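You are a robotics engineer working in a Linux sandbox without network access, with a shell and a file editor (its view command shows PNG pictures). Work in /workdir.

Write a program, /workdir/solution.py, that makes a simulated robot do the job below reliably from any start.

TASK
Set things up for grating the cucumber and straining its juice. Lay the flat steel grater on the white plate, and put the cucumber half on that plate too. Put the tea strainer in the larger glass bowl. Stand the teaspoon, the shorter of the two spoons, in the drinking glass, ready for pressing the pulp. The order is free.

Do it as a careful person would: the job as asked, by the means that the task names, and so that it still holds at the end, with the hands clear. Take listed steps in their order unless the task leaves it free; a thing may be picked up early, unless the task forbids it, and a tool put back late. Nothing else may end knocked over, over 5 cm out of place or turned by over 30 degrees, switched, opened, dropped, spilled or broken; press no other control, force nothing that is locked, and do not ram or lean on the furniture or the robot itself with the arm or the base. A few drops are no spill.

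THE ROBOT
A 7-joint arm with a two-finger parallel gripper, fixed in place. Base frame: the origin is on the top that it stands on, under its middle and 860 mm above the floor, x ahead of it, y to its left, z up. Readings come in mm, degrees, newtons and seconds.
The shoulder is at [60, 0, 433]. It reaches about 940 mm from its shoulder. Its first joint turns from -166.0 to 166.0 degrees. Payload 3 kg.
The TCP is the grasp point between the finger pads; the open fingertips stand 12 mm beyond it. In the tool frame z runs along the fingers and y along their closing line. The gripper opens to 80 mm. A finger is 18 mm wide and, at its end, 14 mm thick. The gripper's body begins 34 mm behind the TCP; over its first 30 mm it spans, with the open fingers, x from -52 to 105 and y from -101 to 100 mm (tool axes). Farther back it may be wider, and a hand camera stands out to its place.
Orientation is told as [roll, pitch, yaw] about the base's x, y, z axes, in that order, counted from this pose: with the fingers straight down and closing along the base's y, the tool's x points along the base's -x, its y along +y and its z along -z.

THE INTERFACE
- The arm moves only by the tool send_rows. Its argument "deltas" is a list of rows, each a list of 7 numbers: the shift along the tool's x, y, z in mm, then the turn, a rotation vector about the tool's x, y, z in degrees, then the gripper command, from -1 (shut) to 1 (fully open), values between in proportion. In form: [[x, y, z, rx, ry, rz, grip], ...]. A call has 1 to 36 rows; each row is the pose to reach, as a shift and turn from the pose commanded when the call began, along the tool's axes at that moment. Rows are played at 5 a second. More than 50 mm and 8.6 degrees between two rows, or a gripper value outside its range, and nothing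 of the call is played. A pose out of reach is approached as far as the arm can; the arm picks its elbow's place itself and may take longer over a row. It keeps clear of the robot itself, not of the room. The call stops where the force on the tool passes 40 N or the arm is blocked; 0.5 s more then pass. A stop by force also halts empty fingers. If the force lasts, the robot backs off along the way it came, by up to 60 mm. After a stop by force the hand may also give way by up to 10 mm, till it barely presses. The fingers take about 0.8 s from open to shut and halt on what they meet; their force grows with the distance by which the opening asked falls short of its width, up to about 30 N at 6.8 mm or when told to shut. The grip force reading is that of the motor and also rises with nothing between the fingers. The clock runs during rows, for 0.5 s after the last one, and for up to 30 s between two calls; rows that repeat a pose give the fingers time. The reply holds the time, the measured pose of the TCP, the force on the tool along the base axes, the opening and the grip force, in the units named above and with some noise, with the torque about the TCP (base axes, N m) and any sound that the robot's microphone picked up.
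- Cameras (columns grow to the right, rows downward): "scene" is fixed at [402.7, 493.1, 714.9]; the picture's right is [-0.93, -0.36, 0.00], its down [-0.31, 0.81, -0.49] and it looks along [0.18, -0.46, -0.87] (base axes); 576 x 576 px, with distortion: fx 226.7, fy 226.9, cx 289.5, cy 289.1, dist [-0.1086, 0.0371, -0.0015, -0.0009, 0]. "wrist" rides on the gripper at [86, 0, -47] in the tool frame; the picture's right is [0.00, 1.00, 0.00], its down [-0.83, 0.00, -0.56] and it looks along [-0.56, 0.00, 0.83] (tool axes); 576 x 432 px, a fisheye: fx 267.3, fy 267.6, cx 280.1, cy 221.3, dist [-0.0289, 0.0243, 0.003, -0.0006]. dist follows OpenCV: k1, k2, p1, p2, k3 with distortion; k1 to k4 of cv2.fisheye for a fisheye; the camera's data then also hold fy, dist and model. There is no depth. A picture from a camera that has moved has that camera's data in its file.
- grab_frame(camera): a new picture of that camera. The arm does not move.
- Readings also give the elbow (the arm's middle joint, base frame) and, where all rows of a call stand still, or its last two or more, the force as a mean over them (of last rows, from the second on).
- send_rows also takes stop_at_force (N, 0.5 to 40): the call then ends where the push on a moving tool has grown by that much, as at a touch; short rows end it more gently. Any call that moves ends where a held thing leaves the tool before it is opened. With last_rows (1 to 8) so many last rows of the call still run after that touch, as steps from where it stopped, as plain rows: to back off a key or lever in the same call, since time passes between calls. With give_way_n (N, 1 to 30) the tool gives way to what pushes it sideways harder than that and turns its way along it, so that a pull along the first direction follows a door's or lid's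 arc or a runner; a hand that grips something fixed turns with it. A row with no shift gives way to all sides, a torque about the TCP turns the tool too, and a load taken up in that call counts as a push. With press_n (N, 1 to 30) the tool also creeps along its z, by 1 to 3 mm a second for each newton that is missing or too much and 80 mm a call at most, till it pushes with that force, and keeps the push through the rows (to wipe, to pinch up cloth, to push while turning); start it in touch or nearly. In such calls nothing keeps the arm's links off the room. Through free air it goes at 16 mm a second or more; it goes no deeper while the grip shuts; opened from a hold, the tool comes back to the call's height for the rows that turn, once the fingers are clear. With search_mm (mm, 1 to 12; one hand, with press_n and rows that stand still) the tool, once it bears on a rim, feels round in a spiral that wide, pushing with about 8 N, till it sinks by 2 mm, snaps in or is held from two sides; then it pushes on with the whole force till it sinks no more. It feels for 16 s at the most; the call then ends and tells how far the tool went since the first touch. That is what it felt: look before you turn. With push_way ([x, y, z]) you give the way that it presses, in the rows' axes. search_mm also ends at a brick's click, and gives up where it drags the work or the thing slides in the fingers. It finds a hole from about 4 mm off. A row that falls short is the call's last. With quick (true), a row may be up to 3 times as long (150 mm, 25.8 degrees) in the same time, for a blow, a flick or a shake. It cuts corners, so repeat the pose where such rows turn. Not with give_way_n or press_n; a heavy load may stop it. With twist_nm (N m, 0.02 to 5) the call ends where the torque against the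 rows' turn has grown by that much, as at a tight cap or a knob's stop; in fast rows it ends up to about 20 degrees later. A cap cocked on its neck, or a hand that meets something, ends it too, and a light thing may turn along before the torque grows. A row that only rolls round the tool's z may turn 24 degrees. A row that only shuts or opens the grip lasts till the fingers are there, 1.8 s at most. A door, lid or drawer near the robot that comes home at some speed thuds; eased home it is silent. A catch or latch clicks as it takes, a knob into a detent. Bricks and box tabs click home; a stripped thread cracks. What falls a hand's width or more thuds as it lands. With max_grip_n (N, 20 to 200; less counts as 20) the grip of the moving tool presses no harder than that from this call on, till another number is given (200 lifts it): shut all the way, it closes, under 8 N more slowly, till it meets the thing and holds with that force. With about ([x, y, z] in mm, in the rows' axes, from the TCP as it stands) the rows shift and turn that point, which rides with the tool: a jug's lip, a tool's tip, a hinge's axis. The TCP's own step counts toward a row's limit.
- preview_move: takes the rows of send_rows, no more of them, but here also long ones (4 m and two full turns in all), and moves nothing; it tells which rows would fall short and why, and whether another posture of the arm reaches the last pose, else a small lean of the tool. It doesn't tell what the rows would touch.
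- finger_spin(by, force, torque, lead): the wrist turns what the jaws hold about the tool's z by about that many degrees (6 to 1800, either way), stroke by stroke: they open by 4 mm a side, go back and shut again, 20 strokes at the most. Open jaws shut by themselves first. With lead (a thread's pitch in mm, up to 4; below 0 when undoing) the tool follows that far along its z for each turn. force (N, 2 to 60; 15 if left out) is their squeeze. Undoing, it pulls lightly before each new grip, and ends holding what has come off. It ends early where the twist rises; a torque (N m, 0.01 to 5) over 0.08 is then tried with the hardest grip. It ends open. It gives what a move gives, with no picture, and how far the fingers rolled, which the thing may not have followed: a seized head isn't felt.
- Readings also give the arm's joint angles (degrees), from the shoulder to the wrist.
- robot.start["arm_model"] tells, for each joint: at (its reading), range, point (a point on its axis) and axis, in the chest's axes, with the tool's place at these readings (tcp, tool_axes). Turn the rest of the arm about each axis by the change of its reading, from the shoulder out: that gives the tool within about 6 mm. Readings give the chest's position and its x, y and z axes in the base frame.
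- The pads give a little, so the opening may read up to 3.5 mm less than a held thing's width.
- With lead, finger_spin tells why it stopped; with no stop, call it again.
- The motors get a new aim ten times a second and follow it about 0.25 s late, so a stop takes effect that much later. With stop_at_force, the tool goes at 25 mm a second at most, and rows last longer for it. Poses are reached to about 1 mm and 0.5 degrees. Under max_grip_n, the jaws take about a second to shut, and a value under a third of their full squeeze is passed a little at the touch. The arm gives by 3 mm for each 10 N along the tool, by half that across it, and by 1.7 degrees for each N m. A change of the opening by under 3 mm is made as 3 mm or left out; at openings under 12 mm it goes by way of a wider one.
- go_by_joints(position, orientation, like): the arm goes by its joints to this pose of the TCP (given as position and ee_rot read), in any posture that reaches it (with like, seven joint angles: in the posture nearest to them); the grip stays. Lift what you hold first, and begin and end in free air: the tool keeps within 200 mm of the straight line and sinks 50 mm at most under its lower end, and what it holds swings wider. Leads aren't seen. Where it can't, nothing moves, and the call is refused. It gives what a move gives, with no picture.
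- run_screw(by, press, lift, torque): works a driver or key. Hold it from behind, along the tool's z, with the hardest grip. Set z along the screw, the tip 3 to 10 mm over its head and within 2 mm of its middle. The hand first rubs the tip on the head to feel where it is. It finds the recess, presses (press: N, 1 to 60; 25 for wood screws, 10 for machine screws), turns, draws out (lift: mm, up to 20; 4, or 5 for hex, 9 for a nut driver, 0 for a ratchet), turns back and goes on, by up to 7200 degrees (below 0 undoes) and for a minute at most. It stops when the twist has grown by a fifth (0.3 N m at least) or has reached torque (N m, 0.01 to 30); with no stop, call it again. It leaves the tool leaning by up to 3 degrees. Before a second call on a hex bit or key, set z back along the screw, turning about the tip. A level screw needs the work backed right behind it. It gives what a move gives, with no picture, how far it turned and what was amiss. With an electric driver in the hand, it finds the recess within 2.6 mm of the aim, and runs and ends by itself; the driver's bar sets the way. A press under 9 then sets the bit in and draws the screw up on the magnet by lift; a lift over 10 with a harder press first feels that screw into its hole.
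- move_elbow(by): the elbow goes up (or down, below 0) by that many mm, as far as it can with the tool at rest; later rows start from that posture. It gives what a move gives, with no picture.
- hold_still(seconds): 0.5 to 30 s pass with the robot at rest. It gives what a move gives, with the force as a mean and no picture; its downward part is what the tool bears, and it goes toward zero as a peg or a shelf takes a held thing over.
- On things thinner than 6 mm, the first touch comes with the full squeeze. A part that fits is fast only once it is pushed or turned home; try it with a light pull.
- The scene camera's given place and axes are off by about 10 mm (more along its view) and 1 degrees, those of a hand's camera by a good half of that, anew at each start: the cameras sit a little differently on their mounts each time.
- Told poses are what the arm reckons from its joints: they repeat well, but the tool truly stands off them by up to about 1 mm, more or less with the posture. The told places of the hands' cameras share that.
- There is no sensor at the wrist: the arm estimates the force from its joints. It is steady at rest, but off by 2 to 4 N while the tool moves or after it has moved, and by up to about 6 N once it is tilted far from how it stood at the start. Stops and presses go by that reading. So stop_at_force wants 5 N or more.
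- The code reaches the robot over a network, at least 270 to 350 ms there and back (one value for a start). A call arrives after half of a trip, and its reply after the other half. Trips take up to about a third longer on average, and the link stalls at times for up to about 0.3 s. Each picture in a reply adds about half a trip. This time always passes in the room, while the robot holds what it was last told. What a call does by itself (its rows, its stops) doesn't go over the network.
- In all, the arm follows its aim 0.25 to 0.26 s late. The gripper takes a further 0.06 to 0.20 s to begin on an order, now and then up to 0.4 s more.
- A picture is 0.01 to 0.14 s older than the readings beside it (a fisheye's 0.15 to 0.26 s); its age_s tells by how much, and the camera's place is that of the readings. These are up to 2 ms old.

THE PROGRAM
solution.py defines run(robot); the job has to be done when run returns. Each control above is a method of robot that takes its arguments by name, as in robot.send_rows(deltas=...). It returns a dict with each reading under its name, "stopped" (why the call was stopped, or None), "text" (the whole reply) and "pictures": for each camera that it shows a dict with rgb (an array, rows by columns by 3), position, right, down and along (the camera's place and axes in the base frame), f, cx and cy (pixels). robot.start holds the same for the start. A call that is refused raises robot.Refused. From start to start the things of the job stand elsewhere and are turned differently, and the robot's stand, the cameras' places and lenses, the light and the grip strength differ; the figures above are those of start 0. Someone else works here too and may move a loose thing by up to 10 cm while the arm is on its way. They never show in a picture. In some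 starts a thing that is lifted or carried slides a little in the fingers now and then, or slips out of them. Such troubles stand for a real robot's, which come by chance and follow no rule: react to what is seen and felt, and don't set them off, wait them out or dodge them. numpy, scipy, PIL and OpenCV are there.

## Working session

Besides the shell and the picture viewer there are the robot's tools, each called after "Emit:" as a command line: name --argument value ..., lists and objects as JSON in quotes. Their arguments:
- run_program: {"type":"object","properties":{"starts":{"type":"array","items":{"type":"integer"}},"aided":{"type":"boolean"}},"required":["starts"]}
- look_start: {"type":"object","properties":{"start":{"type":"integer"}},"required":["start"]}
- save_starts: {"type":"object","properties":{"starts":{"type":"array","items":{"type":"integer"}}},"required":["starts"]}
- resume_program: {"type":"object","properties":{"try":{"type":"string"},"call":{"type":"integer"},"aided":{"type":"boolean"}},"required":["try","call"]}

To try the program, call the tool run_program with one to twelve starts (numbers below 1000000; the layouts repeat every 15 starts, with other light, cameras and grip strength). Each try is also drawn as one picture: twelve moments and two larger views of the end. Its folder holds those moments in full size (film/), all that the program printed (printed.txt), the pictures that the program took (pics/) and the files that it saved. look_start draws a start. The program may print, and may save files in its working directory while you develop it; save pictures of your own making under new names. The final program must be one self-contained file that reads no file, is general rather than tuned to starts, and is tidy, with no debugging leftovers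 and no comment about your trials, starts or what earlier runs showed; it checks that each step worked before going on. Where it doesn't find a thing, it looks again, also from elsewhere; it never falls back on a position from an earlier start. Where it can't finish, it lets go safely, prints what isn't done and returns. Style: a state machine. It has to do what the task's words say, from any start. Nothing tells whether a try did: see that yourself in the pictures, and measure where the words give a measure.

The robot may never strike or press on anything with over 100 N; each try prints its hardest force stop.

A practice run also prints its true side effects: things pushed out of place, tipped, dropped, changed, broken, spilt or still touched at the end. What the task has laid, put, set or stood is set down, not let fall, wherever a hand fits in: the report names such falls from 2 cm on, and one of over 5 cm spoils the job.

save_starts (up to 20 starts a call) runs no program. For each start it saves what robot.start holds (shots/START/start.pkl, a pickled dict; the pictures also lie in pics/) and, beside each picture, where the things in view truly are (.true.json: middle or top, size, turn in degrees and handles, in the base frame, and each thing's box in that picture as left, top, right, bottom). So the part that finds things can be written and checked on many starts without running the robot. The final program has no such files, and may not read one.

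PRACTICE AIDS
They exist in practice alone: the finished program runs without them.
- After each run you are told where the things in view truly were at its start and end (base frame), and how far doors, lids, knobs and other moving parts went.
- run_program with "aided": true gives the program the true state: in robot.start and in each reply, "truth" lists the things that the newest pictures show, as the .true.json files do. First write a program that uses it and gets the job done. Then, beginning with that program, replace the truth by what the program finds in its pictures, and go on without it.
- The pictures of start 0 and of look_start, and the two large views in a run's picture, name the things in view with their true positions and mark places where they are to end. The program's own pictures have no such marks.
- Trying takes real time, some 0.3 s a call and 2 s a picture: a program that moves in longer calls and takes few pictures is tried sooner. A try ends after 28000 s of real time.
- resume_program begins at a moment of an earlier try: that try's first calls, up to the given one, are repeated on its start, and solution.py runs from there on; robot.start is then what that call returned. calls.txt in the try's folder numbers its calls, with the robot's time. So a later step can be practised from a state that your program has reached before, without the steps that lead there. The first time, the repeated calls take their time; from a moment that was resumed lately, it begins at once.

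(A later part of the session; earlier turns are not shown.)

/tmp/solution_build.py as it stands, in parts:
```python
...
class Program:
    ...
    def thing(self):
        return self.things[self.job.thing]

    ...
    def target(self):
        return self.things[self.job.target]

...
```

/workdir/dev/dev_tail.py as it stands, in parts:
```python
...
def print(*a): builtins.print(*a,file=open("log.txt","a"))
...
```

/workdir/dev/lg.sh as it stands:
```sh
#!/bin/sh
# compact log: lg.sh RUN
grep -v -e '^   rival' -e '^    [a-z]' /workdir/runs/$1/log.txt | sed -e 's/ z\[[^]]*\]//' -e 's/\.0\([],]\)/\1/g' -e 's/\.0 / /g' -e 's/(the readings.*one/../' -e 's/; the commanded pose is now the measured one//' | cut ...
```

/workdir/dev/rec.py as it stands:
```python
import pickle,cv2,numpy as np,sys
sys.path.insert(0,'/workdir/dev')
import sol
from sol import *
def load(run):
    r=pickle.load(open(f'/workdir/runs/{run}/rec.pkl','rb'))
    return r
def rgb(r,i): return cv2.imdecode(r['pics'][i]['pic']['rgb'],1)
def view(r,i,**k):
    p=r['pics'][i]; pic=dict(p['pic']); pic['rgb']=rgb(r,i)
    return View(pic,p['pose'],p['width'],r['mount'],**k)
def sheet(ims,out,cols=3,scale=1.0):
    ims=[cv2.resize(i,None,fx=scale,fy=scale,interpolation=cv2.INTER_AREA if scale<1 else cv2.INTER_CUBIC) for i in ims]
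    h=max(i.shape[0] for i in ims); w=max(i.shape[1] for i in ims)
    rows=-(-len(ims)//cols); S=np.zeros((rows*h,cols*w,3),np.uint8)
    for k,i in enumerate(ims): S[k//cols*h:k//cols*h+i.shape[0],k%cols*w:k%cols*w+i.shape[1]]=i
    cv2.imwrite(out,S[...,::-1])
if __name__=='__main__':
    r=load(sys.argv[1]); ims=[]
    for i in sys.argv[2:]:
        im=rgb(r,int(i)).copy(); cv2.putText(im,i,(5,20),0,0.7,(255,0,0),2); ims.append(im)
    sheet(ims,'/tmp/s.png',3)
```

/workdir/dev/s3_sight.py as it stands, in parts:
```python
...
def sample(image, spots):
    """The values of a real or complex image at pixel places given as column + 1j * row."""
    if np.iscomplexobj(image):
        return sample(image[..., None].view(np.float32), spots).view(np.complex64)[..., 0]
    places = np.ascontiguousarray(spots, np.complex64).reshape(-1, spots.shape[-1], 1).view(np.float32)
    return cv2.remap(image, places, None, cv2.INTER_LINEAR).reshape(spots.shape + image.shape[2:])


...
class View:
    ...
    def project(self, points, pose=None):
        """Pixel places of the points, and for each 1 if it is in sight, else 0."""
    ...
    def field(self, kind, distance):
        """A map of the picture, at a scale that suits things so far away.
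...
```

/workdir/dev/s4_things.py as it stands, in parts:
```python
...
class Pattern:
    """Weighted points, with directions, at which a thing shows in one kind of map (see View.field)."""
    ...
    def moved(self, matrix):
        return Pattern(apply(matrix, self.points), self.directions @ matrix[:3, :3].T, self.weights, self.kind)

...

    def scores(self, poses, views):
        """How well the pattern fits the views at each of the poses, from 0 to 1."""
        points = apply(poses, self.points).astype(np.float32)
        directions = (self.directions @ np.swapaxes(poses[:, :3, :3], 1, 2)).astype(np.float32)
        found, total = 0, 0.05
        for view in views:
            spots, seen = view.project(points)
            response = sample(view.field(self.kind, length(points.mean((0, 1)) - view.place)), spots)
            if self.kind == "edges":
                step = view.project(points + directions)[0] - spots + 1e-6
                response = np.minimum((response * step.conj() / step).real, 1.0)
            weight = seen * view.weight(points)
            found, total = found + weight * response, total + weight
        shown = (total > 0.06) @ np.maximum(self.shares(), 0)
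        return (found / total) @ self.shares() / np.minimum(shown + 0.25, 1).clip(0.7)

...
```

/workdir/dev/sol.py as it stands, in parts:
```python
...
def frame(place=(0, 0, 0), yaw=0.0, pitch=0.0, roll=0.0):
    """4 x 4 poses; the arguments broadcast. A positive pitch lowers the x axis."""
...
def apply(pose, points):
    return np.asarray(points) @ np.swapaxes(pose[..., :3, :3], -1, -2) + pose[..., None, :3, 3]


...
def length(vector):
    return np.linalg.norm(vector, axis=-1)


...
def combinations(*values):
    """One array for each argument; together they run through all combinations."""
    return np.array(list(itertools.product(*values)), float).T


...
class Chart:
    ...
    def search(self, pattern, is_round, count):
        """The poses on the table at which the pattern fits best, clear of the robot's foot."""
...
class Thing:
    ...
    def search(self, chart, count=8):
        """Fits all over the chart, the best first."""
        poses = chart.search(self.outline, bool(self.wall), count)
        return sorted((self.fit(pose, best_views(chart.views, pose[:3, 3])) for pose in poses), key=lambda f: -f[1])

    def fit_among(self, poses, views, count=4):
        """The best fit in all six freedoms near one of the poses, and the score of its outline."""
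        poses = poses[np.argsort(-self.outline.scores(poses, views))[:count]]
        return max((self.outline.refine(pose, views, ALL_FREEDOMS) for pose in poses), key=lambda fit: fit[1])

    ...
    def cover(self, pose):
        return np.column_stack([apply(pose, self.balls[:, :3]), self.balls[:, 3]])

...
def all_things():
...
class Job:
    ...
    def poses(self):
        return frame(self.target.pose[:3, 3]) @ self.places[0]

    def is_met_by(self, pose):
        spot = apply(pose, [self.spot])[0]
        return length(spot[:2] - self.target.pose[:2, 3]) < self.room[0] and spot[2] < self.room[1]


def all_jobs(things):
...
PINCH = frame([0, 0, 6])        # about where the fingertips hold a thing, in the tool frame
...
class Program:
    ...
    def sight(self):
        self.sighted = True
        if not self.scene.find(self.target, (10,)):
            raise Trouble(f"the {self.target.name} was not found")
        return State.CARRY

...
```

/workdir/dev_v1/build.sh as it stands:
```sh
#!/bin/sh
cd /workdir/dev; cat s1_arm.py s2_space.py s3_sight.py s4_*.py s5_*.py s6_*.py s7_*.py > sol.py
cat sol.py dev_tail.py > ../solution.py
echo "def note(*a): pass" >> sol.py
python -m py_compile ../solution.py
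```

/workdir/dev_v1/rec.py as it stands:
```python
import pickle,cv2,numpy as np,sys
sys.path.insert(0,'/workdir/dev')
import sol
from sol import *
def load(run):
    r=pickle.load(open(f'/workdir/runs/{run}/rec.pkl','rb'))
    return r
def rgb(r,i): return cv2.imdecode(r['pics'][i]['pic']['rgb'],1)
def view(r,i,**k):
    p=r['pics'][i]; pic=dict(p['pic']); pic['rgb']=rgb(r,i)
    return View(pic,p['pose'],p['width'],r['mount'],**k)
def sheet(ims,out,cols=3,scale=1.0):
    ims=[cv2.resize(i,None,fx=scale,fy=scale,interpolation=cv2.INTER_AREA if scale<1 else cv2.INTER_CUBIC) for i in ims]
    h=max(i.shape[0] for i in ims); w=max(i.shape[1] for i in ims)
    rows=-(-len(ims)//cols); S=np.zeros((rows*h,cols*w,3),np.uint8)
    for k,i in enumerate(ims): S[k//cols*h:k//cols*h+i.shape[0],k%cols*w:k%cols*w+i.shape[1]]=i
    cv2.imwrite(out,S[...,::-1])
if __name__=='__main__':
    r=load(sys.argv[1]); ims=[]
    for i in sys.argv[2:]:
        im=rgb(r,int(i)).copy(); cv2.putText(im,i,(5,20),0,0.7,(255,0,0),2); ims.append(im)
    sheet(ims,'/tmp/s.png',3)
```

```bash
cd /workdir/dev && ./lg.sh 011_start17 | sed -n '/LOCATE cucumber/,$p' | grep -v -e '== CHOOSE' -e 'find plate' | head -110; python rec.py 011_start17 106 107 108 109 110 112 85 86 87
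```

```text
== LOCATE cucumber half call 164 t 327 real 323 MB 298
   find cucumber half [287.8, -397, 0] -167.8 score 0.97 true [289, -394, 19] yaw -165 tilt 3 err 3.2 pic 71
== APPROACH cucumber half call 173 t 364 real 343 MB 298
   plan 0.4 parking False [8, 0, 21] 38 0 a-0 b0 cam+ [-64.7, 27.3, 2.4, 142.5, -6.2, 10.3, -68.7]
   track cucumber half [292.3, -393.9, 0] -165.6 score 0.87 true [289, -394, 19] yaw -165 tilt 3 err 3.3 pic 72
== GRASP cucumber half call 175 t 368 real 345 MB 298
   track cucumber half [288.8, -394.7, 0] -169.5 score 0.73 true [289, -394, 19] yaw -165 tilt 3 err 0.7 pic 73
   (truth: grater moved [355, -280, 20] -> [354, -281, 30] tilt 11 tcp [284.7, -396.4, 59.4] )
   down off [0.2, -0.7, 0.3] F [-1.2, -0.9, -1] w 66.1 gf 0 None
   (truth: grater moved [354, -282, 32] -> [352, -286, 30] tilt 12 tcp [284.7, -396.6, 21.3] )
   shut off [-0, -0.5, -0.2] F [-1.9, -0.3, -2.9] w 38.1 gf 17.5 None
   (truth: grater moved [352, -286, 30] -> [353, -285, 21] tilt 6 tcp [284.5, -396.4, 20.8] )
   hold w 38.1 score 0.56 [12, 0, -2] fit [280.2, -396.5, 104.4] -165.6 tilt 2.1 true [290, -396, 105] yaw -167 tilt 9 err 9.8 pic 74
== CARRY cucumber half call 184 t 385 real 357 MB 298
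   share 0.68 0.13 [-41.1, 23.2, -0, 158.4, 1.7, -1.7, -53]
   hold w 38.1 score 0.53 [8, 0, 0] fit [330, -238.7, 95.6] -169.9 tilt 0.1 true [336, -240, 96] yaw -171 tilt 9 err 6.2 pic 75
   track plate [374, -208.2, 0] 0 score 0.6 true [375, -210, 11] yaw -48 tilt 0 err 2.1 pic 75
== PLACE cucumber half call 186 t 387 real 360 MB 298
   (truth: grater moved [353, -285, 21] -> [352, -284, 27] tilt 30 tcp [330.8, -240.3, 97.3] )
   !! send_rows call 188 stopped in row 7: the force on the tool changed by as much as was asked; the commanded pose now lies on the row's line, as far along as the tool got [331.1, -240.2, 31.1] w 38
   down off [0.3, -0.6, 3.3] F [-1, 0, 0.8] w 38.1 gf 17.2 stopped in row 7: the force on the tool changed by as much as was asked; the commanded pose now lies on the row's line, as far along as the t
   hold w 38.1 score 0.59 [16, -3, 0] fit [323.3, -241.2, 32.3] -169.9 tilt 0.2 true [337, -240, 30] yaw -171 tilt 9 err 13.8 pic 76
   (truth: grater moved [352, -284, 27] -> [354, -291, 24] tilt 19 tcp [331.1, -240.2, 31.1] )
   (truth: cucumber half moved [337, -240, 30] -> [335, -235, 26] tilt 18 tcp [331.1, -240.2, 31.1] )
   (truth: cucumber half moved [335, -235, 26] -> [334, -230, 25] tilt 18 tcp [331.2, -240.2, 30.9] )
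== CHECK cucumber half call 191 t 400 real 373 MB 298
   placed cucumber half score 0.87 met True [335.9, -230.2, 31.7] -152 tilt 11.5 true [334, -230, 25] yaw -163 tilt 18 err 1.9 pic 78
== LOCATE tea strainer call 196 t 407 real 379 MB 298
   find large bowl [383.3, 154.5, 0] 0 score 0.5 true [384, 155, 35] yaw -33 tilt 0 err 0.9 pic 80
   find tea strainer [117.9, -194, 0] -148.2 score 0.7 true [119, -194, 24] yaw -148 tilt 0 err 1.1 pic 82
== APPROACH tea strainer call 205 t 424 real 392 MB 298
   plan 5.9 parking True [44.3, 0, 36.5] 70 50 a-20 b-23 cam- [-82.6, 13.6, -4.3, 161.8, 11.5, 34.7, -0.1]
   track tea strainer [118.2, -194.5, 0] -148.4 score 0.82 true [119, -194, 24] yaw -148 tilt 0 err 0.9 pic 83
== GRASP tea strainer call 208 t 432 real 401 MB 319
   track tea strainer [118.3, -194.5, 0] -148.4 score 0.84 true [119, -194, 24] yaw -148 tilt 0 err 0.8 pic 84
   down off [0.2, -0.5, 0] F [0.9, -2.8, -2.7] w 80.1 gf 0 None
   shut off [0.2, -0.5, 0] F [0.9, -2.8, -2.8] w 65.8 gf 18.1 None
   hold w 65.8 score 0.59 [0, 0, -2] fit [114.5, -217.1, 107.7] -148.5 tilt 2.1 true [116, -216, 108] yaw -148 tilt 0 err 1.8 pic 85
== CARRY tea strainer call 217 t 449 real 412 MB 319
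   share 0 3.16 [-52.4, 52.3, -0.8, 85.1, 1.8, 74.8, 1.1]
   hold w 65.8 score 0.67 [0, 0, 0] fit [425.9, -422.4, 99.4] -105.4 tilt 0.1 true [426, -422, 100] yaw -105 tilt 2 err 0.5 pic 86
== PLACE tea strainer call 219 t 453 real 416 MB 319
   down off [0.6, -0.4, 0.1] F [0.1, -0.7, -2.9] w 65.8 gf 18.3 None
   hold w 65.8 score 0.5 [-2, 0, 2] fit [427.6, -424.3, 24.5] -105.5 tilt 2 true [426, -422, 26] yaw -105 tilt 2 err 2.8 pic 87
== LOCATE tea strainer call 224 t 466 real 425 MB 319
   find large bowl [382.9, 154.3, 0] 0 score 0.48 true [384, 155, 35] yaw -33 tilt 0 err 1.3 pic 89
   find tea strainer [426.9, -421.3, 0] -104.9 score 0.76 true [427, -421, 24] yaw -105 tilt 3 err 0.3 pic 91
== APPROACH tea strainer call 235 t 484 real 442 MB 319
   plan 1.3 parking False [-10, 0, 21.6] 17 0 a0 b-0 cam- [-43.8, 35.5, -3.7, 123.5, 5.9, 21.1, 52.6]
   track tea strainer [425.8, -421.3, 0] -105.6 score 0.73 true [427, -421, 24] yaw -105 tilt 3 err 1.2 pic 92
== GRASP tea strainer call 237 t 490 real 447 MB 319
   track tea strainer [426.1, -421.4, 0] -105.4 score 0.53 true [427, -421, 24] yaw -105 tilt 3 err 1 pic 93
   down off [0.3, 0, 0.2] F [-0.7, 0.9, -1.7] w 37.8 gf 0 None
   shut off [0.4, -0.1, 0.2] F [-0.5, 0.9, -1.5] w 17.1 gf 26 None
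   hold w 17.1 score 0.47 [0, 0, 0] fit [425.2, -421.5, 108.4] -105.6 tilt 0.6 true [426, -421, 108] yaw -106 tilt 2 err 1 pic 94
== CARRY tea strainer call 246 t 508 real 459 MB 319
   share 0.23 1.02 [19.1, 13.6, 5.7, 149.6, 2.1, 49.2, 3.3]
== SIGHT tea strainer call 246 t 508 real 459 MB 319
   hold w 17.1 score 0.43 [0, 0, -2] fit [413.5, 34, 172.3] -46.6 tilt 36.9 true [413, 34, 172] yaw -48 tilt 40 err 0.5 pic 95
   find large bowl [383.3, 153.6, 0] 0 score 0.37 true [384, 155, 35] yaw -33 tilt 0 err 1.6 pic 95
== CARRY tea strainer call 249 t 514 real 464 MB 319
   share 0.22 0.94 [15.7, 14.6, 8, 148.4, 7.9, 50.9, 7.4]
   hold w 17.1 score 0.42 [2, 0, -2] fit [341.5, 145.8, 153.4] 9.8 tilt 30.8 true [342, 146, 151] yaw 9 tilt 35 err 0.6 pic 96
== PLACE tea strainer call 251 t 517 real 467 MB 319
   !! send_rows call 253 stopped in row 10: the force on the tool changed by as much as was asked; the commanded pose now lies on the row's line, as far along as the tool got [334.2, 144.4, 62] w 17.1
   down off [0.1, -0.9, 1.6] F [0, -1.2, -1.1] w 17.1 gf 25.7 stopped in row 10: the force on the tool changed by as much as was asked; the commanded pose now lies on the row's line, as far along as t
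   hold w 17.1 score 0.43 [0, 0, 0] fit [341.8, 145.3, 60] 9.7 tilt 30.9 true [343, 146, 58] yaw 9 tilt 34 err 1.3 pic 97
== CHECK tea strainer call 256 t 531 real 474 MB 319
   find large bowl [383.7, 154.3, 0] 0 score 0.38 true [384, 155, 35] yaw -34 tilt 0 err 0.8 pic 99
   placed tea strainer score 0.78 met True [342.7, 145.3, 59.2] 8.2 tilt 34.5 true [343, 145, 58] yaw 9 tilt 34 err 0.4 pic 99
== LOCATE teaspoon call 262 t 540 real 480 MB 319
   find drinking glass [581, -142.9, 0] 0 score 0.88 true [581, -142, 46] yaw 2 tilt 0 err 0.9 pic 101
   find teaspoon [590.7, -571.4, 0] -16.8 score 0.74 true [593, -571, 7] yaw -17 tilt 0 err 2.4 pic 103
== APPROACH teaspoon call 272 t 556 real 489 MB 319
   plan 2.7 parking False [-48, 0, 2.8] 7 0 a15 b0 cam- [-52.1, 55.6, 2.6, 88.2, 15, 24.5, -47]
   track teaspoon [588.5, -570.2, 0] -16.8 score 0.49 true [593, -571, 7] yaw -17 tilt 0 err 4.5 pic 104
== GRASP teaspoon call 274 t 563 real 495 MB 319
   track teaspoon [587.6, -569.9, 0] -17.3 score 0.31 true [593, -571, 7] yaw -17 tilt 0 err 5.5 pic 105
   down off [-0.1, 0.3, 0.2] F [-0.3, 0.9, -1.5] w 23.8 gf 0 None
   shut off [-0.1, 0.3, 0.2] F [-0.2, 0.8, -1.4] w 8 gf 27 None
   hold w 8 score 0.19 [10, 0, 36] fit [559.4, -561.8, 61.8] -16.6 tilt 36.1 true [581, -570, 90] yaw -18 tilt 3 err 23.1 pic 106
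== CARRY teaspoon call 283 t 579 real 504 MB 319
   share 0.04 0.88 [-12, 37.5, -0.7, 96, -8.5, 91.7, -9.2]
== SIGHT teaspoon call 283 t 579 real 504 MB 319
   hold w 8 score 0.14 [10, 0, 36] fit [618.9, -51.8, 136.2] 50.9 tilt 60.9 true [651, -52, 151] yaw 26 tilt 36 err 32.1 pic 107
   find drinking glass [581.7, -142.5, 0] 0 score 0.91 true [581, -142, 46] yaw 2 tilt 0 err 0.9 pic 107
== CARRY teaspoon call 285 t 583 real 508 MB 319
   share 0.04 0.79 [-11.9, 37.6, -0.8, 95.9, -8.5, 91.8, -9.2]
   hold w 8 score 0.17 [-6, 0, 36] fit [544.6, -142.1, 168.4] 176.9 tilt 96.7 true [562, -141, 170] yaw 2 tilt 70 err 17.5 pic 108
== PLACE teaspoon call 288 t 589 real 513 MB 319
   hold w 8 score 0.23 [2, 0, 32] fit [542.6, -142.4, 128.3] 172.6 tilt 92.7 true [562, -142, 125] yaw 2 tilt 70 err 19.4 pic 109
   down off [-0.1, -0.3, -0] F [-1.2, 0.1, -0.7] w 8 gf 26.1 None
   hold w 8 score 0.11 [-2, 0, -2] fit [571.8, -142.5, 71.8] 0.5 tilt 58.6 true [572, -142, 71] yaw 1 tilt 59 err 0.6 pic 110
   (truth: teaspoon moved [572, -142, 71] -> [568, -142, 67] tilt 53 tcp [550.9, -142.5, 117.5] )
== CHECK teaspoon call 295 t 604 real 522 MB 319
   find drinking glass [579.7, -142.9, 0] 0 score 0.85 true [581, -142, 46] yaw 2 tilt 0 err 1.6 pic 112
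   placed teaspoon score 0.27 met True [571.6, -144.5, 66.6] 14.4 tilt 57.7 true [568, -142, 67] yaw 0 tilt 53 err 4.4 pic 112
== LOCATE grater call 301 t 613 real 528 MB 319
   find grater [354.5, -289.3, 0] 48.3 score 0.2 true [355, -293, 21] yaw -42 tilt 6 err 3.7 pic 116
The grater is not where it was thought to be.
== SURVEY grater call 310 t 628 real 537 MB 319
== LOCATE grater call 339 t 680 real 582 MB 326
   find grater [354.4, -289.4, 0] 48.5 score 0.2 true [355, -293, 21] yaw -42 tilt 6 err 3.7 pic 133
The grater is not where it was thought to be.
== SURVEY grater call 348 t 711 real 596 MB 326
== LOCATE grater call 376 t 755 real 637 MB 333
   find grater [354.8, -289.4, 0] 48.5 score 0.21 true [355, -293, 21] yaw -42 tilt 6 err 3.6 pic 150
The grater is not where it was thought to be.
== SURVEY grater call 385 t 784 real 649 MB 333
== LOCATE grater call 385 t 784 real 649 MB 333
```

View /tmp/s.png

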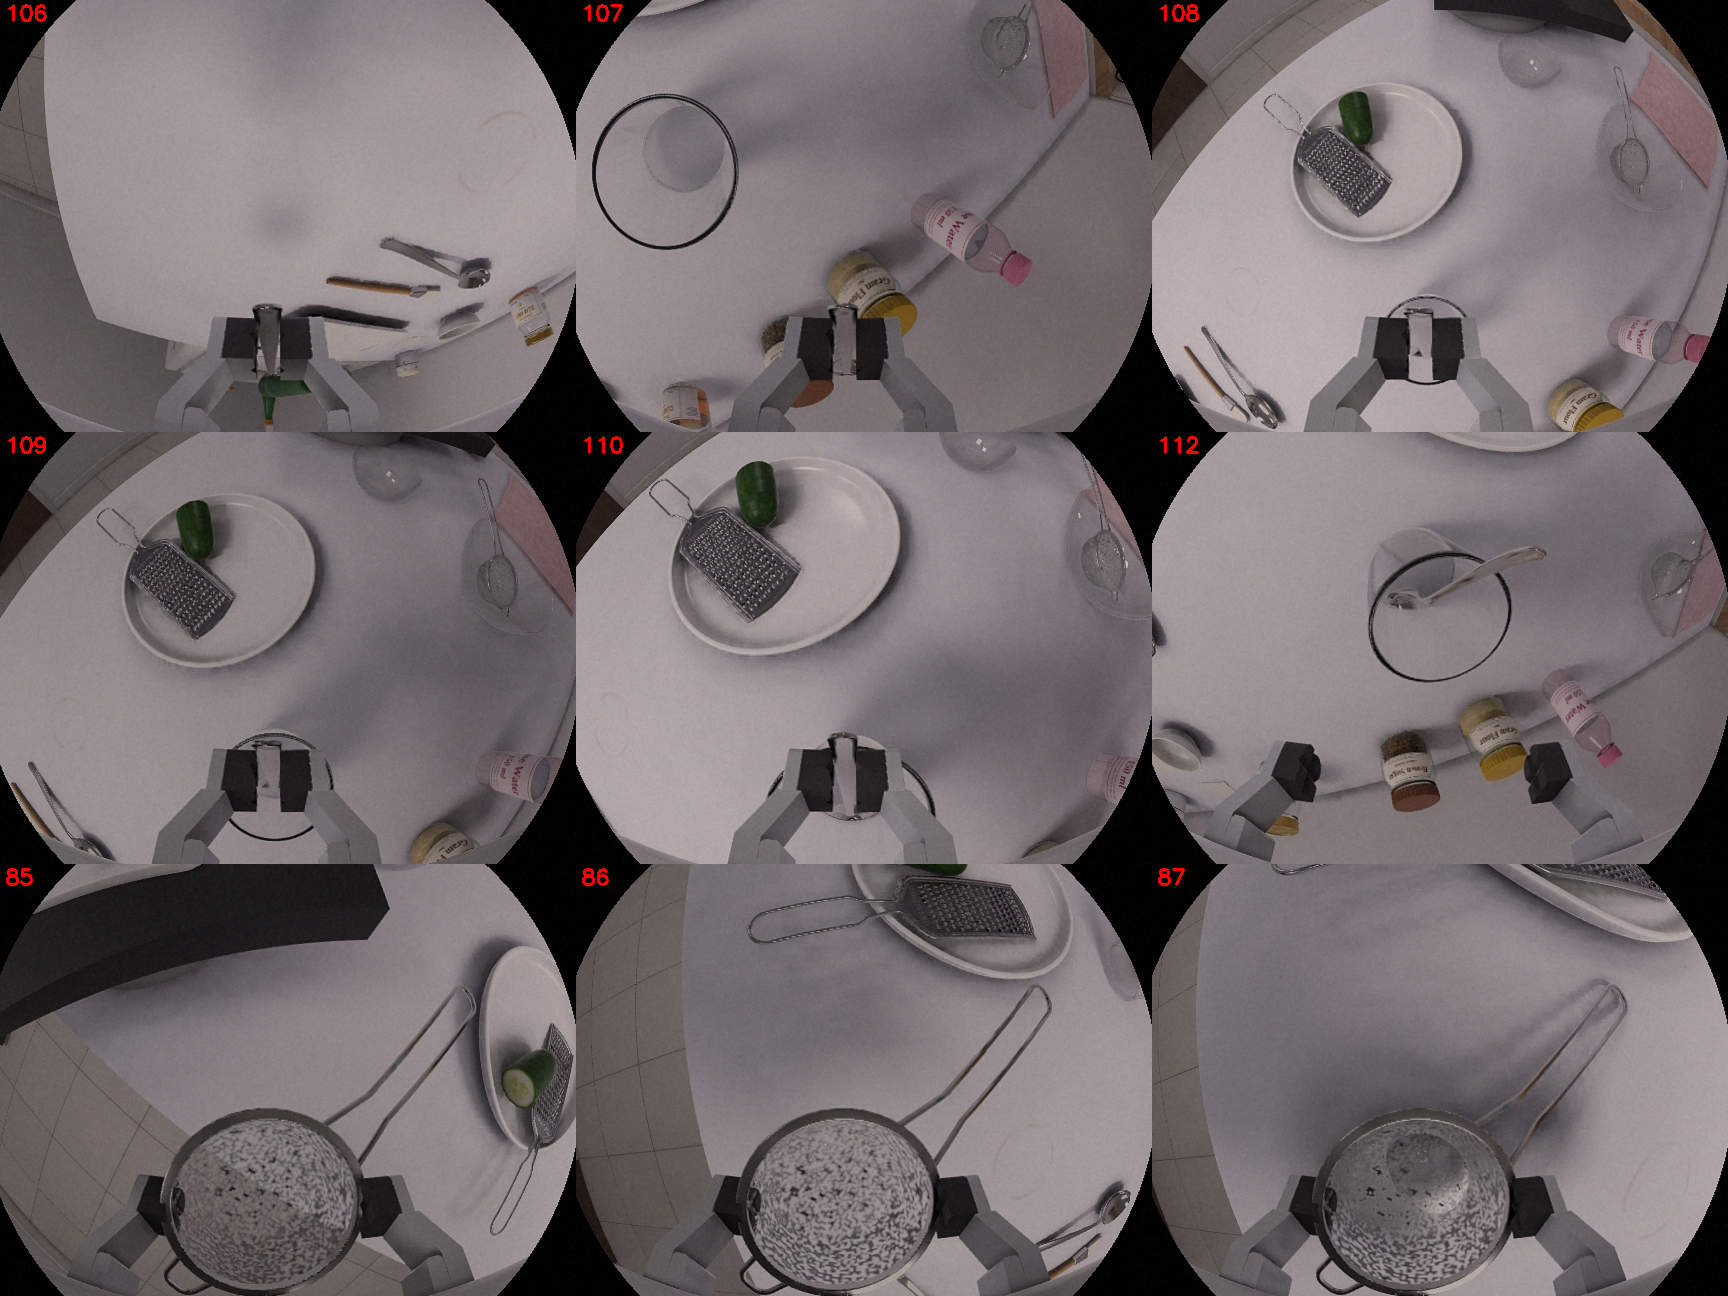

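```bash
cd /workdir/dev && python - <<'E'
def sub(f,a,b,n=1):
    s=open(f).read(); assert s.count(a)>=1,(f,a); open(f,'w').write(s.replace(a,b) if n==0 else s.replace(a,b,n))
sub('s4_things.py','''    def scores(self, poses, views):
        """How well the pattern fits the views at each of the poses, from 0 to 1."""
        points = apply(poses, self.points).astype(np.float32)
        directions = (self.directions @ np.swapaxes(poses[:, :3, :3], 1, 2)).astype(np.float32)
        found, total = 0, 0.05
        for view in views:
            spots, seen = view.project(points)
            response = sample(view.field(self.kind, length(points.mean((0, 1)) - view.place)), spots)
            if self.kind == "edges":
                step = view.project(points + directions)[0] - spots + 1e-6
                response = np.minimum((response * step.conj() / step).real, 1.0)
            weight = seen * view.weight(points)
''','''    def responses(self, points, directions, view):
        """What the view shows at rows of points with their directions, and for each point 1 if it is in sight."""
        spots, seen = view.project(points)
        response = sample(view.field(self.kind, length(points.mean((0, 1)) - view.place)), spots)
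        if self.kind == "edges":
            step = view.project(points + directions)[0] - spots + 1e-6
            response = np.minimum((response * step.conj() / step).real, 1.0)
        return response, seen

    def snapped(self, pose, view):
        """The points that the view shows clearly, each moved sideways onto the very edge that it shows there."""
        placed, offsets = self.moved(pose), np.linspace(-4, 4, 33)[:, None]
        sideways = np.cross(placed.directions, placed.points - view.place)
        points = placed.points + offsets[..., None] * sideways / length(sideways)[:, None]
        response, seen = self.responses(points, placed.directions, view)
        response = response * seen * (1 - (offsets / 6) ** 2)
        clear = np.nonzero(response.max(0) > 0.4)[0]
        return Pattern(points[response.argmax(0)[clear], clear], placed.directions[clear], self.weights[clear],
                       self.kind).moved(np.linalg.inv(pose))

    def scores(self, poses, views):
        """How well the pattern fits the views at each of the poses, from 0 to 1."""
        points = apply(poses, self.points).astype(np.float32)
        directions = (self.directions @ np.swapaxes(poses[:, :3, :3], 1, 2)).astype(np.float32)
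        found, total = 0, 0.05
        for view in views:
            response, seen = self.responses(points, directions, view)
            weight = seen * view.weight(points)
''')
E
./build.sh; cat > t15.py <<'E'
from rec import *
TH=all_things()
x,z,p=combinations(range(-12,13,2),(-2,0,2,4,7),range(-44,45,2))
SL=PINCH@frame(np.c_[x,0*x,z],0,p)@np.linalg.inv(PINCH); zero=np.argmin(abs(x)+abs(z)+abs(p))
for run in sys.argv[1:]:
  r=load(run); last=None
  for e in r['rec']:
    if e['what']!='held' or e['name']=='cucumber half': continue
    P=r['pics'][e['pic']]; v=view(r,e['pic']); th=TH[e['name']]
    t=[t for t in P['truth'] if t['name']==e['name']]
    c=apply(np.linalg.inv(P['pose']),[t[0]['centre']])[0] if t else np.zeros(3)
    if last is None or last[0]!=e['name'] or (P['call']-last[1]>14 and e['pic']!=85) :
        c0=c; held=e['held']; pat=th.outline.snapped(v.tool@held,v); print(run,e['name'],len(pat.points),'span',np.ptp(pat.points[:,0]).round())
    last=e['name'],P['call']
    sc=pat.scores(v.tool@SL@held,[v]); k=np.argmax(sc*(1-0.006*abs(x)-0.015*abs(z)-0.004*abs(p)))
    d=apply(SL[k]@held,[[0,0,7]])[0]-apply(held,[[0,0,7]])[0]
    print('   ',e['pic'],'zero %.2f best %.2f'%(sc[zero],sc[k]),np.array((x[k],z[k],p[k])),'move',np.round(d),'true',np.round(c-c0),'max',length(th.cover(SL[k]@held)-th.cover(held)).max().round())
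E
python t15.py 011_start16 011_start17 011_start18 011_start20 011_start23 010_start8 010_start12
```

```text
011_start16 grater 48 span 167.0
    31 zero 0.86 best 0.86 [0. 0. 0.] move [0. 0. 0.] true [0. 0. 0.] max 0.0
    32 zero 0.66 best 0.67 [ 0.  0. -2.] move [ 0.  0. -1.] true [-0. -0.  1.] max 5.0
    33 zero 0.18 best 0.47 [ 0.  2. -4.] move [ 0.  0. -0.] true [-0. -1. -0.] max 8.0
011_start16 tea strainer 36 span 104.0
    59 zero 0.95 best 0.95 [0. 0. 0.] move [0. 0. 0.] true [0. 0. 0.] max 0.0
    60 zero 0.63 best 0.78 [2. 2. 0.] move [2. 0. 2.] true [ 0. -0.  2.] max 3.0
    61 zero 0.73 best 0.81 [ 2.  2. -2.] move [2. 0. 2.] true [ 0. -1.  2.] max 5.0
    62 zero 0.69 best 0.80 [4. 0. 0.] move [4. 0. 0.] true [ 0. -0.  2.] max 4.0
    63 zero 0.65 best 0.81 [2. 2. 4.] move [3. 0. 3.] true [ 1. -0.  2.] max 9.0
011_start16 teaspoon 41 span 98.0
    72 zero 0.95 best 0.95 [0. 0. 0.] move [0. 0. 0.] true [0. 0. 0.] max 0.0
    73 zero 0.64 best 0.64 [0. 0. 0.] move [0. 0. 0.] true [-1.  1.  1.] max 0.0
    74 zero 0.46 best 0.51 [-2.  4.  2.] move [-2.  0.  3.] true [-1.  1.  0.] max 5.0
    75 zero 0.32 best 0.45 [-2.  2.  0.] move [-2.  0.  2.] true [-1. -0.  1.] max 3.0
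    76 zero 0.48 best 0.52 [ 0. -2. -2.] move [-0.  0. -1.] true [-1.  0.  0.] max 3.0
    77 zero 0.78 best 0.78 [0. 0. 0.] move [0. 0. 0.] true [-1. -1.  0.] max 0.0
    78 zero 0.02 best 0.29 [-6. -2. 26.] move [ -5.   0. -18.] true [ -2.  -1. -21.] max 47.0
    85 zero 0.18 best 0.44 [-12.   0. -12.] move [-15.   0.   7.] true [-20.  -1.  -6.] max 28.0
    86 zero 0.14 best 0.36 [  2.   0. -28.] move [-7.  0. 15.] true [-21.  -0.  -5.] max 47.0
    87 zero 0.13 best 0.38 [  2.   0. -28.] move [-7.  0. 15.] true [-21.  -1.  -5.] max 47.0
    88 zero 0.14 best 0.37 [ 4.  4. 36.] move [  4.   0. -19.] true [-21.  -0.  -4.] max 57.0
    89 zero 0.14 best 0.37 [-2.  7. 34.] move [ -2.   0. -14.] true [-22.  -1.  -5.] max 51.0
011_start17 grater 30 span 154.0
    29 zero 0.88 best 0.88 [0. 0. 0.] move [0. 0. 0.] true [0. 0. 0.] max 0.0
011_start17 tea strainer 56 span 167.0
    85 zero 0.91 best 0.91 [0. 0. 0.] move [0. 0. 0.] true [0. 0. 0.] max 0.0
    86 zero 0.95 best 0.96 [ 0.  0. -2.] move [-1.  0.  0.] true [-1. -1. -1.] max 3.0
    87 zero 0.67 best 0.73 [-2.  0. -2.] move [-3.  0.  0.] true [ 1. -1. -1.] max 5.0
011_start17 tea strainer 38 span 103.0
    94 zero 0.94 best 0.94 [0. 0. 0.] move [0. 0. 0.] true [0. 0. 0.] max 0.0
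    95 zero 0.81 best 0.83 [ 0.  0. -2.] move [-0.  0. -0.] true [-0. -1. -0.] max 4.0
    96 zero 0.71 best 0.78 [ 2.  0. -2.] move [ 2.  0. -0.] true [ 0. -1.  1.] max 5.0
    97 zero 0.83 best 0.83 [0. 0. 0.] move [0. 0. 0.] true [-0. -0. -0.] max 0.0
011_start17 teaspoon 4 span 9.0
    106 zero 0.83 best 0.83 [0. 0. 0.] move [0. 0. 0.] true [0. 0. 0.] max 0.0
    107 zero 0.16 best 0.29 [2. 0. 4.] move [3. 0. 3.] true [1. 0. 1.] max 8.0
    108 zero 0.03 best 0.35 [ -6.   0. -22.] move [ -7.   0. -18.] true [3. 3. 8.] max 43.0
    109 zero 0.35 best 0.60 [ -4.   0. -12.] move [ -6.   0. -10.] true [3. 2. 8.] max 24.0
    110 zero 0.15 best 0.49 [ 0.  0. -2.] move [-0.  0. -2.] true [ 0.  2. -4.] max 4.0
011_start18 grater 37 span 154.0
    23 zero 0.89 best 0.89 [0. 0. 0.] move [0. 0. 0.] true [0. 0. 0.] max 0.0
    24 zero 0.77 best 0.77 [0. 0. 0.] move [0. 0. 0.] true [-1. -0. -0.] max 0.0
    25 zero 0.58 best 0.61 [-2.  2.  0.] move [-2.  0.  2.] true [-1. -0. -1.] max 3.0
011_start18 tea strainer 35 span 91.0
    51 zero 0.97 best 0.97 [0. 0. 0.] move [0. 0. 0.] true [0. 0. 0.] max 0.0
    52 zero 0.87 best 0.88 [ 0.  0. -2.] move [-0.  0. -0.] true [-0.  0.  0.] max 4.0
    53 zero 0.79 best 0.79 [0. 0. 0.] move [0. 0. 0.] true [0. 0. 0.] max 0.0
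    54 zero 0.70 best 0.70 [0. 0. 0.] move [0. 0. 0.] true [ 0.  1. -1.] max 0.0
011_start18 teaspoon 44 span 139.0
    63 zero 0.95 best 0.95 [0. 0. 0.] move [0. 0. 0.] true [0. 0. 0.] max 0.0
    64 zero 0.61 best 0.64 [ 0. -2.  0.] move [ 0.  0. -2.] true [0. 1. 0.] max 2.0
    65 zero 0.40 best 0.50 [ 2.  0. -2.] move [1. 0. 1.] true [0. 2. 1.] max 3.0
    66 zero 0.55 best 0.65 [ 2. -2.  0.] move [ 2.  0. -2.] true [1. 0. 0.] max 3.0
    67 zero 0.42 best 0.55 [ 2.  0. -2.] move [1. 0. 1.] true [ 1.  0. -0.] max 3.0
011_start20 grater 36 span 162.0
    25 zero 0.92 best 0.92 [0. 0. 0.] move [0. 0. 0.] true [0. 0. 0.] max 0.0
    26 zero 0.56 best 0.71 [ 2.  2. -2.] move [1. 0. 4.] true [ 0. -0.  1.] max 8.0
011_start20 tea strainer 28 span 103.0
    103 zero 0.95 best 0.95 [0. 0. 0.] move [0. 0. 0.] true [0. 0. 0.] max 0.0
    104 zero 0.55 best 0.67 [0. 4. 6.] move [1. 0. 5.] true [-0. -0.  1.] max 14.0
    105 zero 0.54 best 0.69 [-2.  2.  2.] move [-2.  0.  2.] true [-0. -0.  2.] max 6.0
    106 zero 0.48 best 0.65 [0. 2. 6.] move [1. 0. 3.] true [-0. -0.  2.] max 12.0
    107 zero 0.51 best 0.59 [0. 0. 4.] move [1. 0. 0.] true [ 0. -0.  2.] max 7.0
011_start20 teaspoon 41 span 101.0
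    116 zero 0.91 best 0.91 [0. 0. 0.] move [0. 0. 0.] true [0. 0. 0.] max 0.0
011_start20 teaspoon 24 span 92.0
    131 zero 0.87 best 0.87 [0. 0. 0.] move [0. 0. 0.] true [0. 0. 0.] max 0.0
    132 zero 0.41 best 0.54 [ 0.  0. -6.] move [-0.  0.  5.] true [-0. -0.  1.] max 12.0
    133 zero 0.54 best 0.61 [ 2.  0. -2.] move [2. 0. 2.] true [ 1.  0. -0.] max 4.0
    134 zero 0.45 best 0.53 [ 2.  0. -4.] move [2. 0. 3.] true [ 1. -0.  0.] max 8.0
    135 zero 0.47 best 0.54 [-2.  4.  6.] move [-2.  0. -1.] true [ 0. -0.  0.] max 8.0
011_start23 grater 22 span 109.0
    28 zero 0.78 best 0.78 [0. 0. 0.] move [0. 0. 0.] true [0. 0. 0.] max 0.0
    29 zero 0.57 best 0.60 [-2.  2.  0.] move [-2.  0.  2.] true [ 0. -1. -0.] max 3.0
    30 zero 0.36 best 0.63 [12.  2. 44.] move [40.  0. 72.] true [ 0. -1. -1.] max 172.0
011_start23 tea strainer 50 span 121.0
    50 zero 0.89 best 0.89 [0. 0. 0.] move [0. 0. 0.] true [0. 0. 0.] max 0.0
    51 zero 0.68 best 0.71 [-2.  0.  2.] move [-2.  0.  0.] true [ 0. -1. -1.] max 4.0
    52 zero 0.61 best 0.64 [-2.  0.  0.] move [-2.  0.  0.] true [-0. -0. -0.] max 2.0
    53 zero 0.58 best 0.60 [-2.  0.  2.] move [-2.  0.  0.] true [ 1. -0.  0.] max 4.0
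    54 zero 0.58 best 0.60 [-2.  0.  2.] move [-2.  0.  0.] true [ 0. -1. -1.] max 4.0
    55 zero 0.76 best 0.76 [0. 0. 0.] move [0. 0. 0.] true [ 1. -0. -1.] max 0.0
    56 zero 0.65 best 0.65 [0. 0. 0.] move [0. 0. 0.] true [ 0. -1.  0.] max 0.0
011_start23 teaspoon 18 span 74.0
    65 zero 0.98 best 0.98 [0. 0. 0.] move [0. 0. 0.] true [0. 0. 0.] max 0.0
    66 zero 0.90 best 0.93 [ 2.  0. -2.] move [ 2.  0. -1.] true [-0. -0. -0.] max 4.0
    67 zero 0.94 best 0.94 [0. 0. 0.] move [0. 0. 0.] true [-1.  0. -0.] max 0.0
    68 zero 0.61 best 0.65 [ 0.  0. -2.] move [ 0.  0. -1.] true [-0. -0.  0.] max 3.0
011_start23 teaspoon 34 span 95.0
    75 zero 0.91 best 0.91 [0. 0. 0.] move [0. 0. 0.] true [0. 0. 0.] max 0.0
    76 zero 0.48 best 0.48 [0. 0. 0.] move [0. 0. 0.] true [ 0.  0. -0.] max 0.0
    77 zero 0.61 best 0.63 [0. 2. 2.] move [0. 0. 1.] true [ 1.  1. -0.] max 3.0
    78 zero 0.57 best 0.57 [0. 0. 0.] move [0. 0. 0.] true [-1.  1. -0.] max 0.0
    79 zero 0.54 best 0.54 [0. 0. 0.] move [0. 0. 0.] true [-0.  1. -0.] max 0.0
010_start8 grater 33 span 122.0
    27 zero 0.75 best 0.75 [0. 0. 0.] move [0. 0. 0.] true [0. 0. 0.] max 0.0
    28 zero 0.38 best 0.51 [-2.  0.  0.] move [-2.  0.  0.] true [-1. -0. -1.] max 2.0
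    29 zero 0.38 best 0.45 [-2.  0.  0.] move [-2.  0.  0.] true [-0.  1.  0.] max 2.0
010_start8 tea strainer 54 span 130.0
    49 zero 0.91 best 0.91 [0. 0. 0.] move [0. 0. 0.] true [0. 0. 0.] max 0.0
    50 zero 0.59 best 0.79 [ 0.  0. -4.] move [-1.  0. -0.] true [-0. -2.  1.] max 7.0
    51 zero 0.73 best 0.77 [ 0.  0. -2.] move [-0.  0. -0.] true [-0. -1.  1.] max 3.0
010_start8 teaspoon 21 span 80.0
    65 zero 0.96 best 0.96 [0. 0. 0.] move [0. 0. 0.] true [0. 0. 0.] max 0.0
    66 zero 0.95 best 0.95 [0. 0. 0.] move [0. 0. 0.] true [-1.  1.  0.] max 0.0
    67 zero 0.39 best 0.41 [ 2.  0. -4.] move [ 3.  0. -1.] true [-0.  1.  0.] max 7.0
010_start8 teaspoon 40 span 94.0
    73 zero 0.90 best 0.90 [0. 0. 0.] move [0. 0. 0.] true [0. 0. 0.] max 0.0
    74 zero 0.59 best 0.62 [-2.  2.  0.] move [-2.  0.  2.] true [ 0. -1.  0.] max 3.0
    85 zero 0.44 best 0.74 [ -2.   2. -12.] move [-5.  0.  9.] true [-5. -0.  6.] max 23.0
    86 zero 0.42 best 0.56 [-4.  2.  0.] move [-4.  0.  2.] true [-3.  0. -1.] max 4.0
010_start12 grater 40 span 186.0
    19 zero 0.89 best 0.89 [0. 0. 0.] move [0. 0. 0.] true [0. 0. 0.] max 0.0
    20 zero 0.48 best 0.55 [ 0.  2. -2.] move [0. 0. 3.] true [-0. -0.  0.] max 7.0
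    21 zero 0.63 best 0.63 [0. 0. 0.] move [0. 0. 0.] true [-0.  1. -1.] max 0.0
010_start12 tea strainer 30 span 81.0
    48 zero 0.93 best 0.93 [0. 0. 0.] move [0. 0. 0.] true [0. 0. 0.] max 0.0
    49 zero 0.86 best 0.88 [2. 0. 0.] move [2. 0. 0.] true [ 1. -1.  1.] max 2.0
    50 zero 0.83 best 0.85 [ 0.  0. -2.] move [-0.  0. -0.] true [0. 0. 0.] max 3.0
010_start12 teaspoon 38 span 140.0
    59 zero 0.92 best 0.92 [0. 0. 0.] move [0. 0. 0.] true [0. 0. 0.] max 0.0
    60 zero 0.74 best 0.74 [0. 0. 0.] move [0. 0. 0.] true [-1. -1. -1.] max 0.0
    63 zero 0.57 best 0.57 [0. 0. 0.] move [0. 0. 0.] true [-1. -0.  1.] max 0.0
```

```bash
cd /workdir/dev && cat > t16.py <<'E'
# placed-check scores: true vs. empty target
from rec import *
import re
TH=all_things(); JB={j.thing.name:j for j in all_jobs(TH)}
for run in sys.argv[1:]:
  r=load(run); log=open(f'/workdir/runs/{run}/log.txt').read(); done=set()
  for e in r['rec']:
    if e['what']!='check' or e['name'] in done: continue
    done.add(e['name'])
    j=JB[e['name']]; j.target.pose=e['target']
    vs=[view(r,e['pic']-k) for k in range(2)]
    P,s=j.thing.fit_among(j.poses(),vs); b=j.thing.body.scores(P[None],vs)[0] if j.thing.body else 0
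    i=int(re.search(r'find '+j.target.name+r'.*pic (\d+)',log).group(1))
    v0=[view(r,i-k) for k in range(2)]
    P0,s0=j.thing.fit_among(j.poses(),v0); b0=j.thing.body.scores(P0[None],v0)[0] if j.thing.body else 0
    print(run,e['name'],'true %.2f body %.2f met %s | empty %.2f body %.2f met %s'%(s,b,j.is_met_by(P),s0,b0,j.is_met_by(P0)))
E
python t16.py 011_start16 011_start17 011_start18 011_start20 011_start23 | sort -k2,3; python - <<'E'
from rec import *
ims=[]
for run,ii in (('011_start16',(88,89,91)),('011_start18',(66,67,69)),('011_start20',(134,135,137)),('011_start23',(78,79,81))):
    r=load(run); ims+=[rgb(r,i) for i in ii]
sheet(ims,'/tmp/s.png',3,0.85)
E
```

```text
011_start16 cucumber half true 0.98 body 0.00 met True | empty 0.00 body 0.00 met True
011_start17 cucumber half true 0.87 body 0.00 met True | empty 0.00 body 0.00 met True
011_start18 cucumber half true 0.98 body 0.00 met True | empty 0.00 body 0.00 met True
011_start20 cucumber half true 0.99 body 0.00 met True | empty 0.00 body 0.00 met True
011_start23 cucumber half true 0.99 body 0.00 met True | empty 0.00 body 0.00 met True
011_start16 grater true 0.67 body 0.82 met True | empty 0.05 body -0.06 met True
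011_start18 grater true 0.70 body 0.81 met True | empty 0.04 body -0.04 met True
011_start23 grater true 0.68 body 0.80 met True | empty 0.02 body -0.11 met True
011_start16 tea strainer true 0.71 body 0.65 met True | empty 0.12 body -0.01 met True
011_start17 tea strainer true 0.78 body 0.66 met True | empty 0.08 body 0.00 met True
011_start18 tea strainer true 0.76 body 0.75 met True | empty 0.11 body -0.05 met True
011_start20 tea strainer true 0.77 body 0.66 met True | empty 0.09 body 0.03 met True
011_start23 tea strainer true 0.87 body 0.74 met True | empty 0.12 body -0.04 met True
011_start16 teaspoon true 0.26 body -0.18 met True | empty 0.24 body 0.21 met True
011_start17 teaspoon true 0.27 body 0.21 met True | empty 0.18 body -0.09 met True
011_start18 teaspoon true 0.48 body 0.35 met True | empty 0.20 body -0.06 met True
011_start20 teaspoon true 0.25 body 0.32 met True | empty 0.24 body -0.07 met True
011_start23 teaspoon true 0.46 body 0.02 met True | empty 0.22 body -0.35 met True
```

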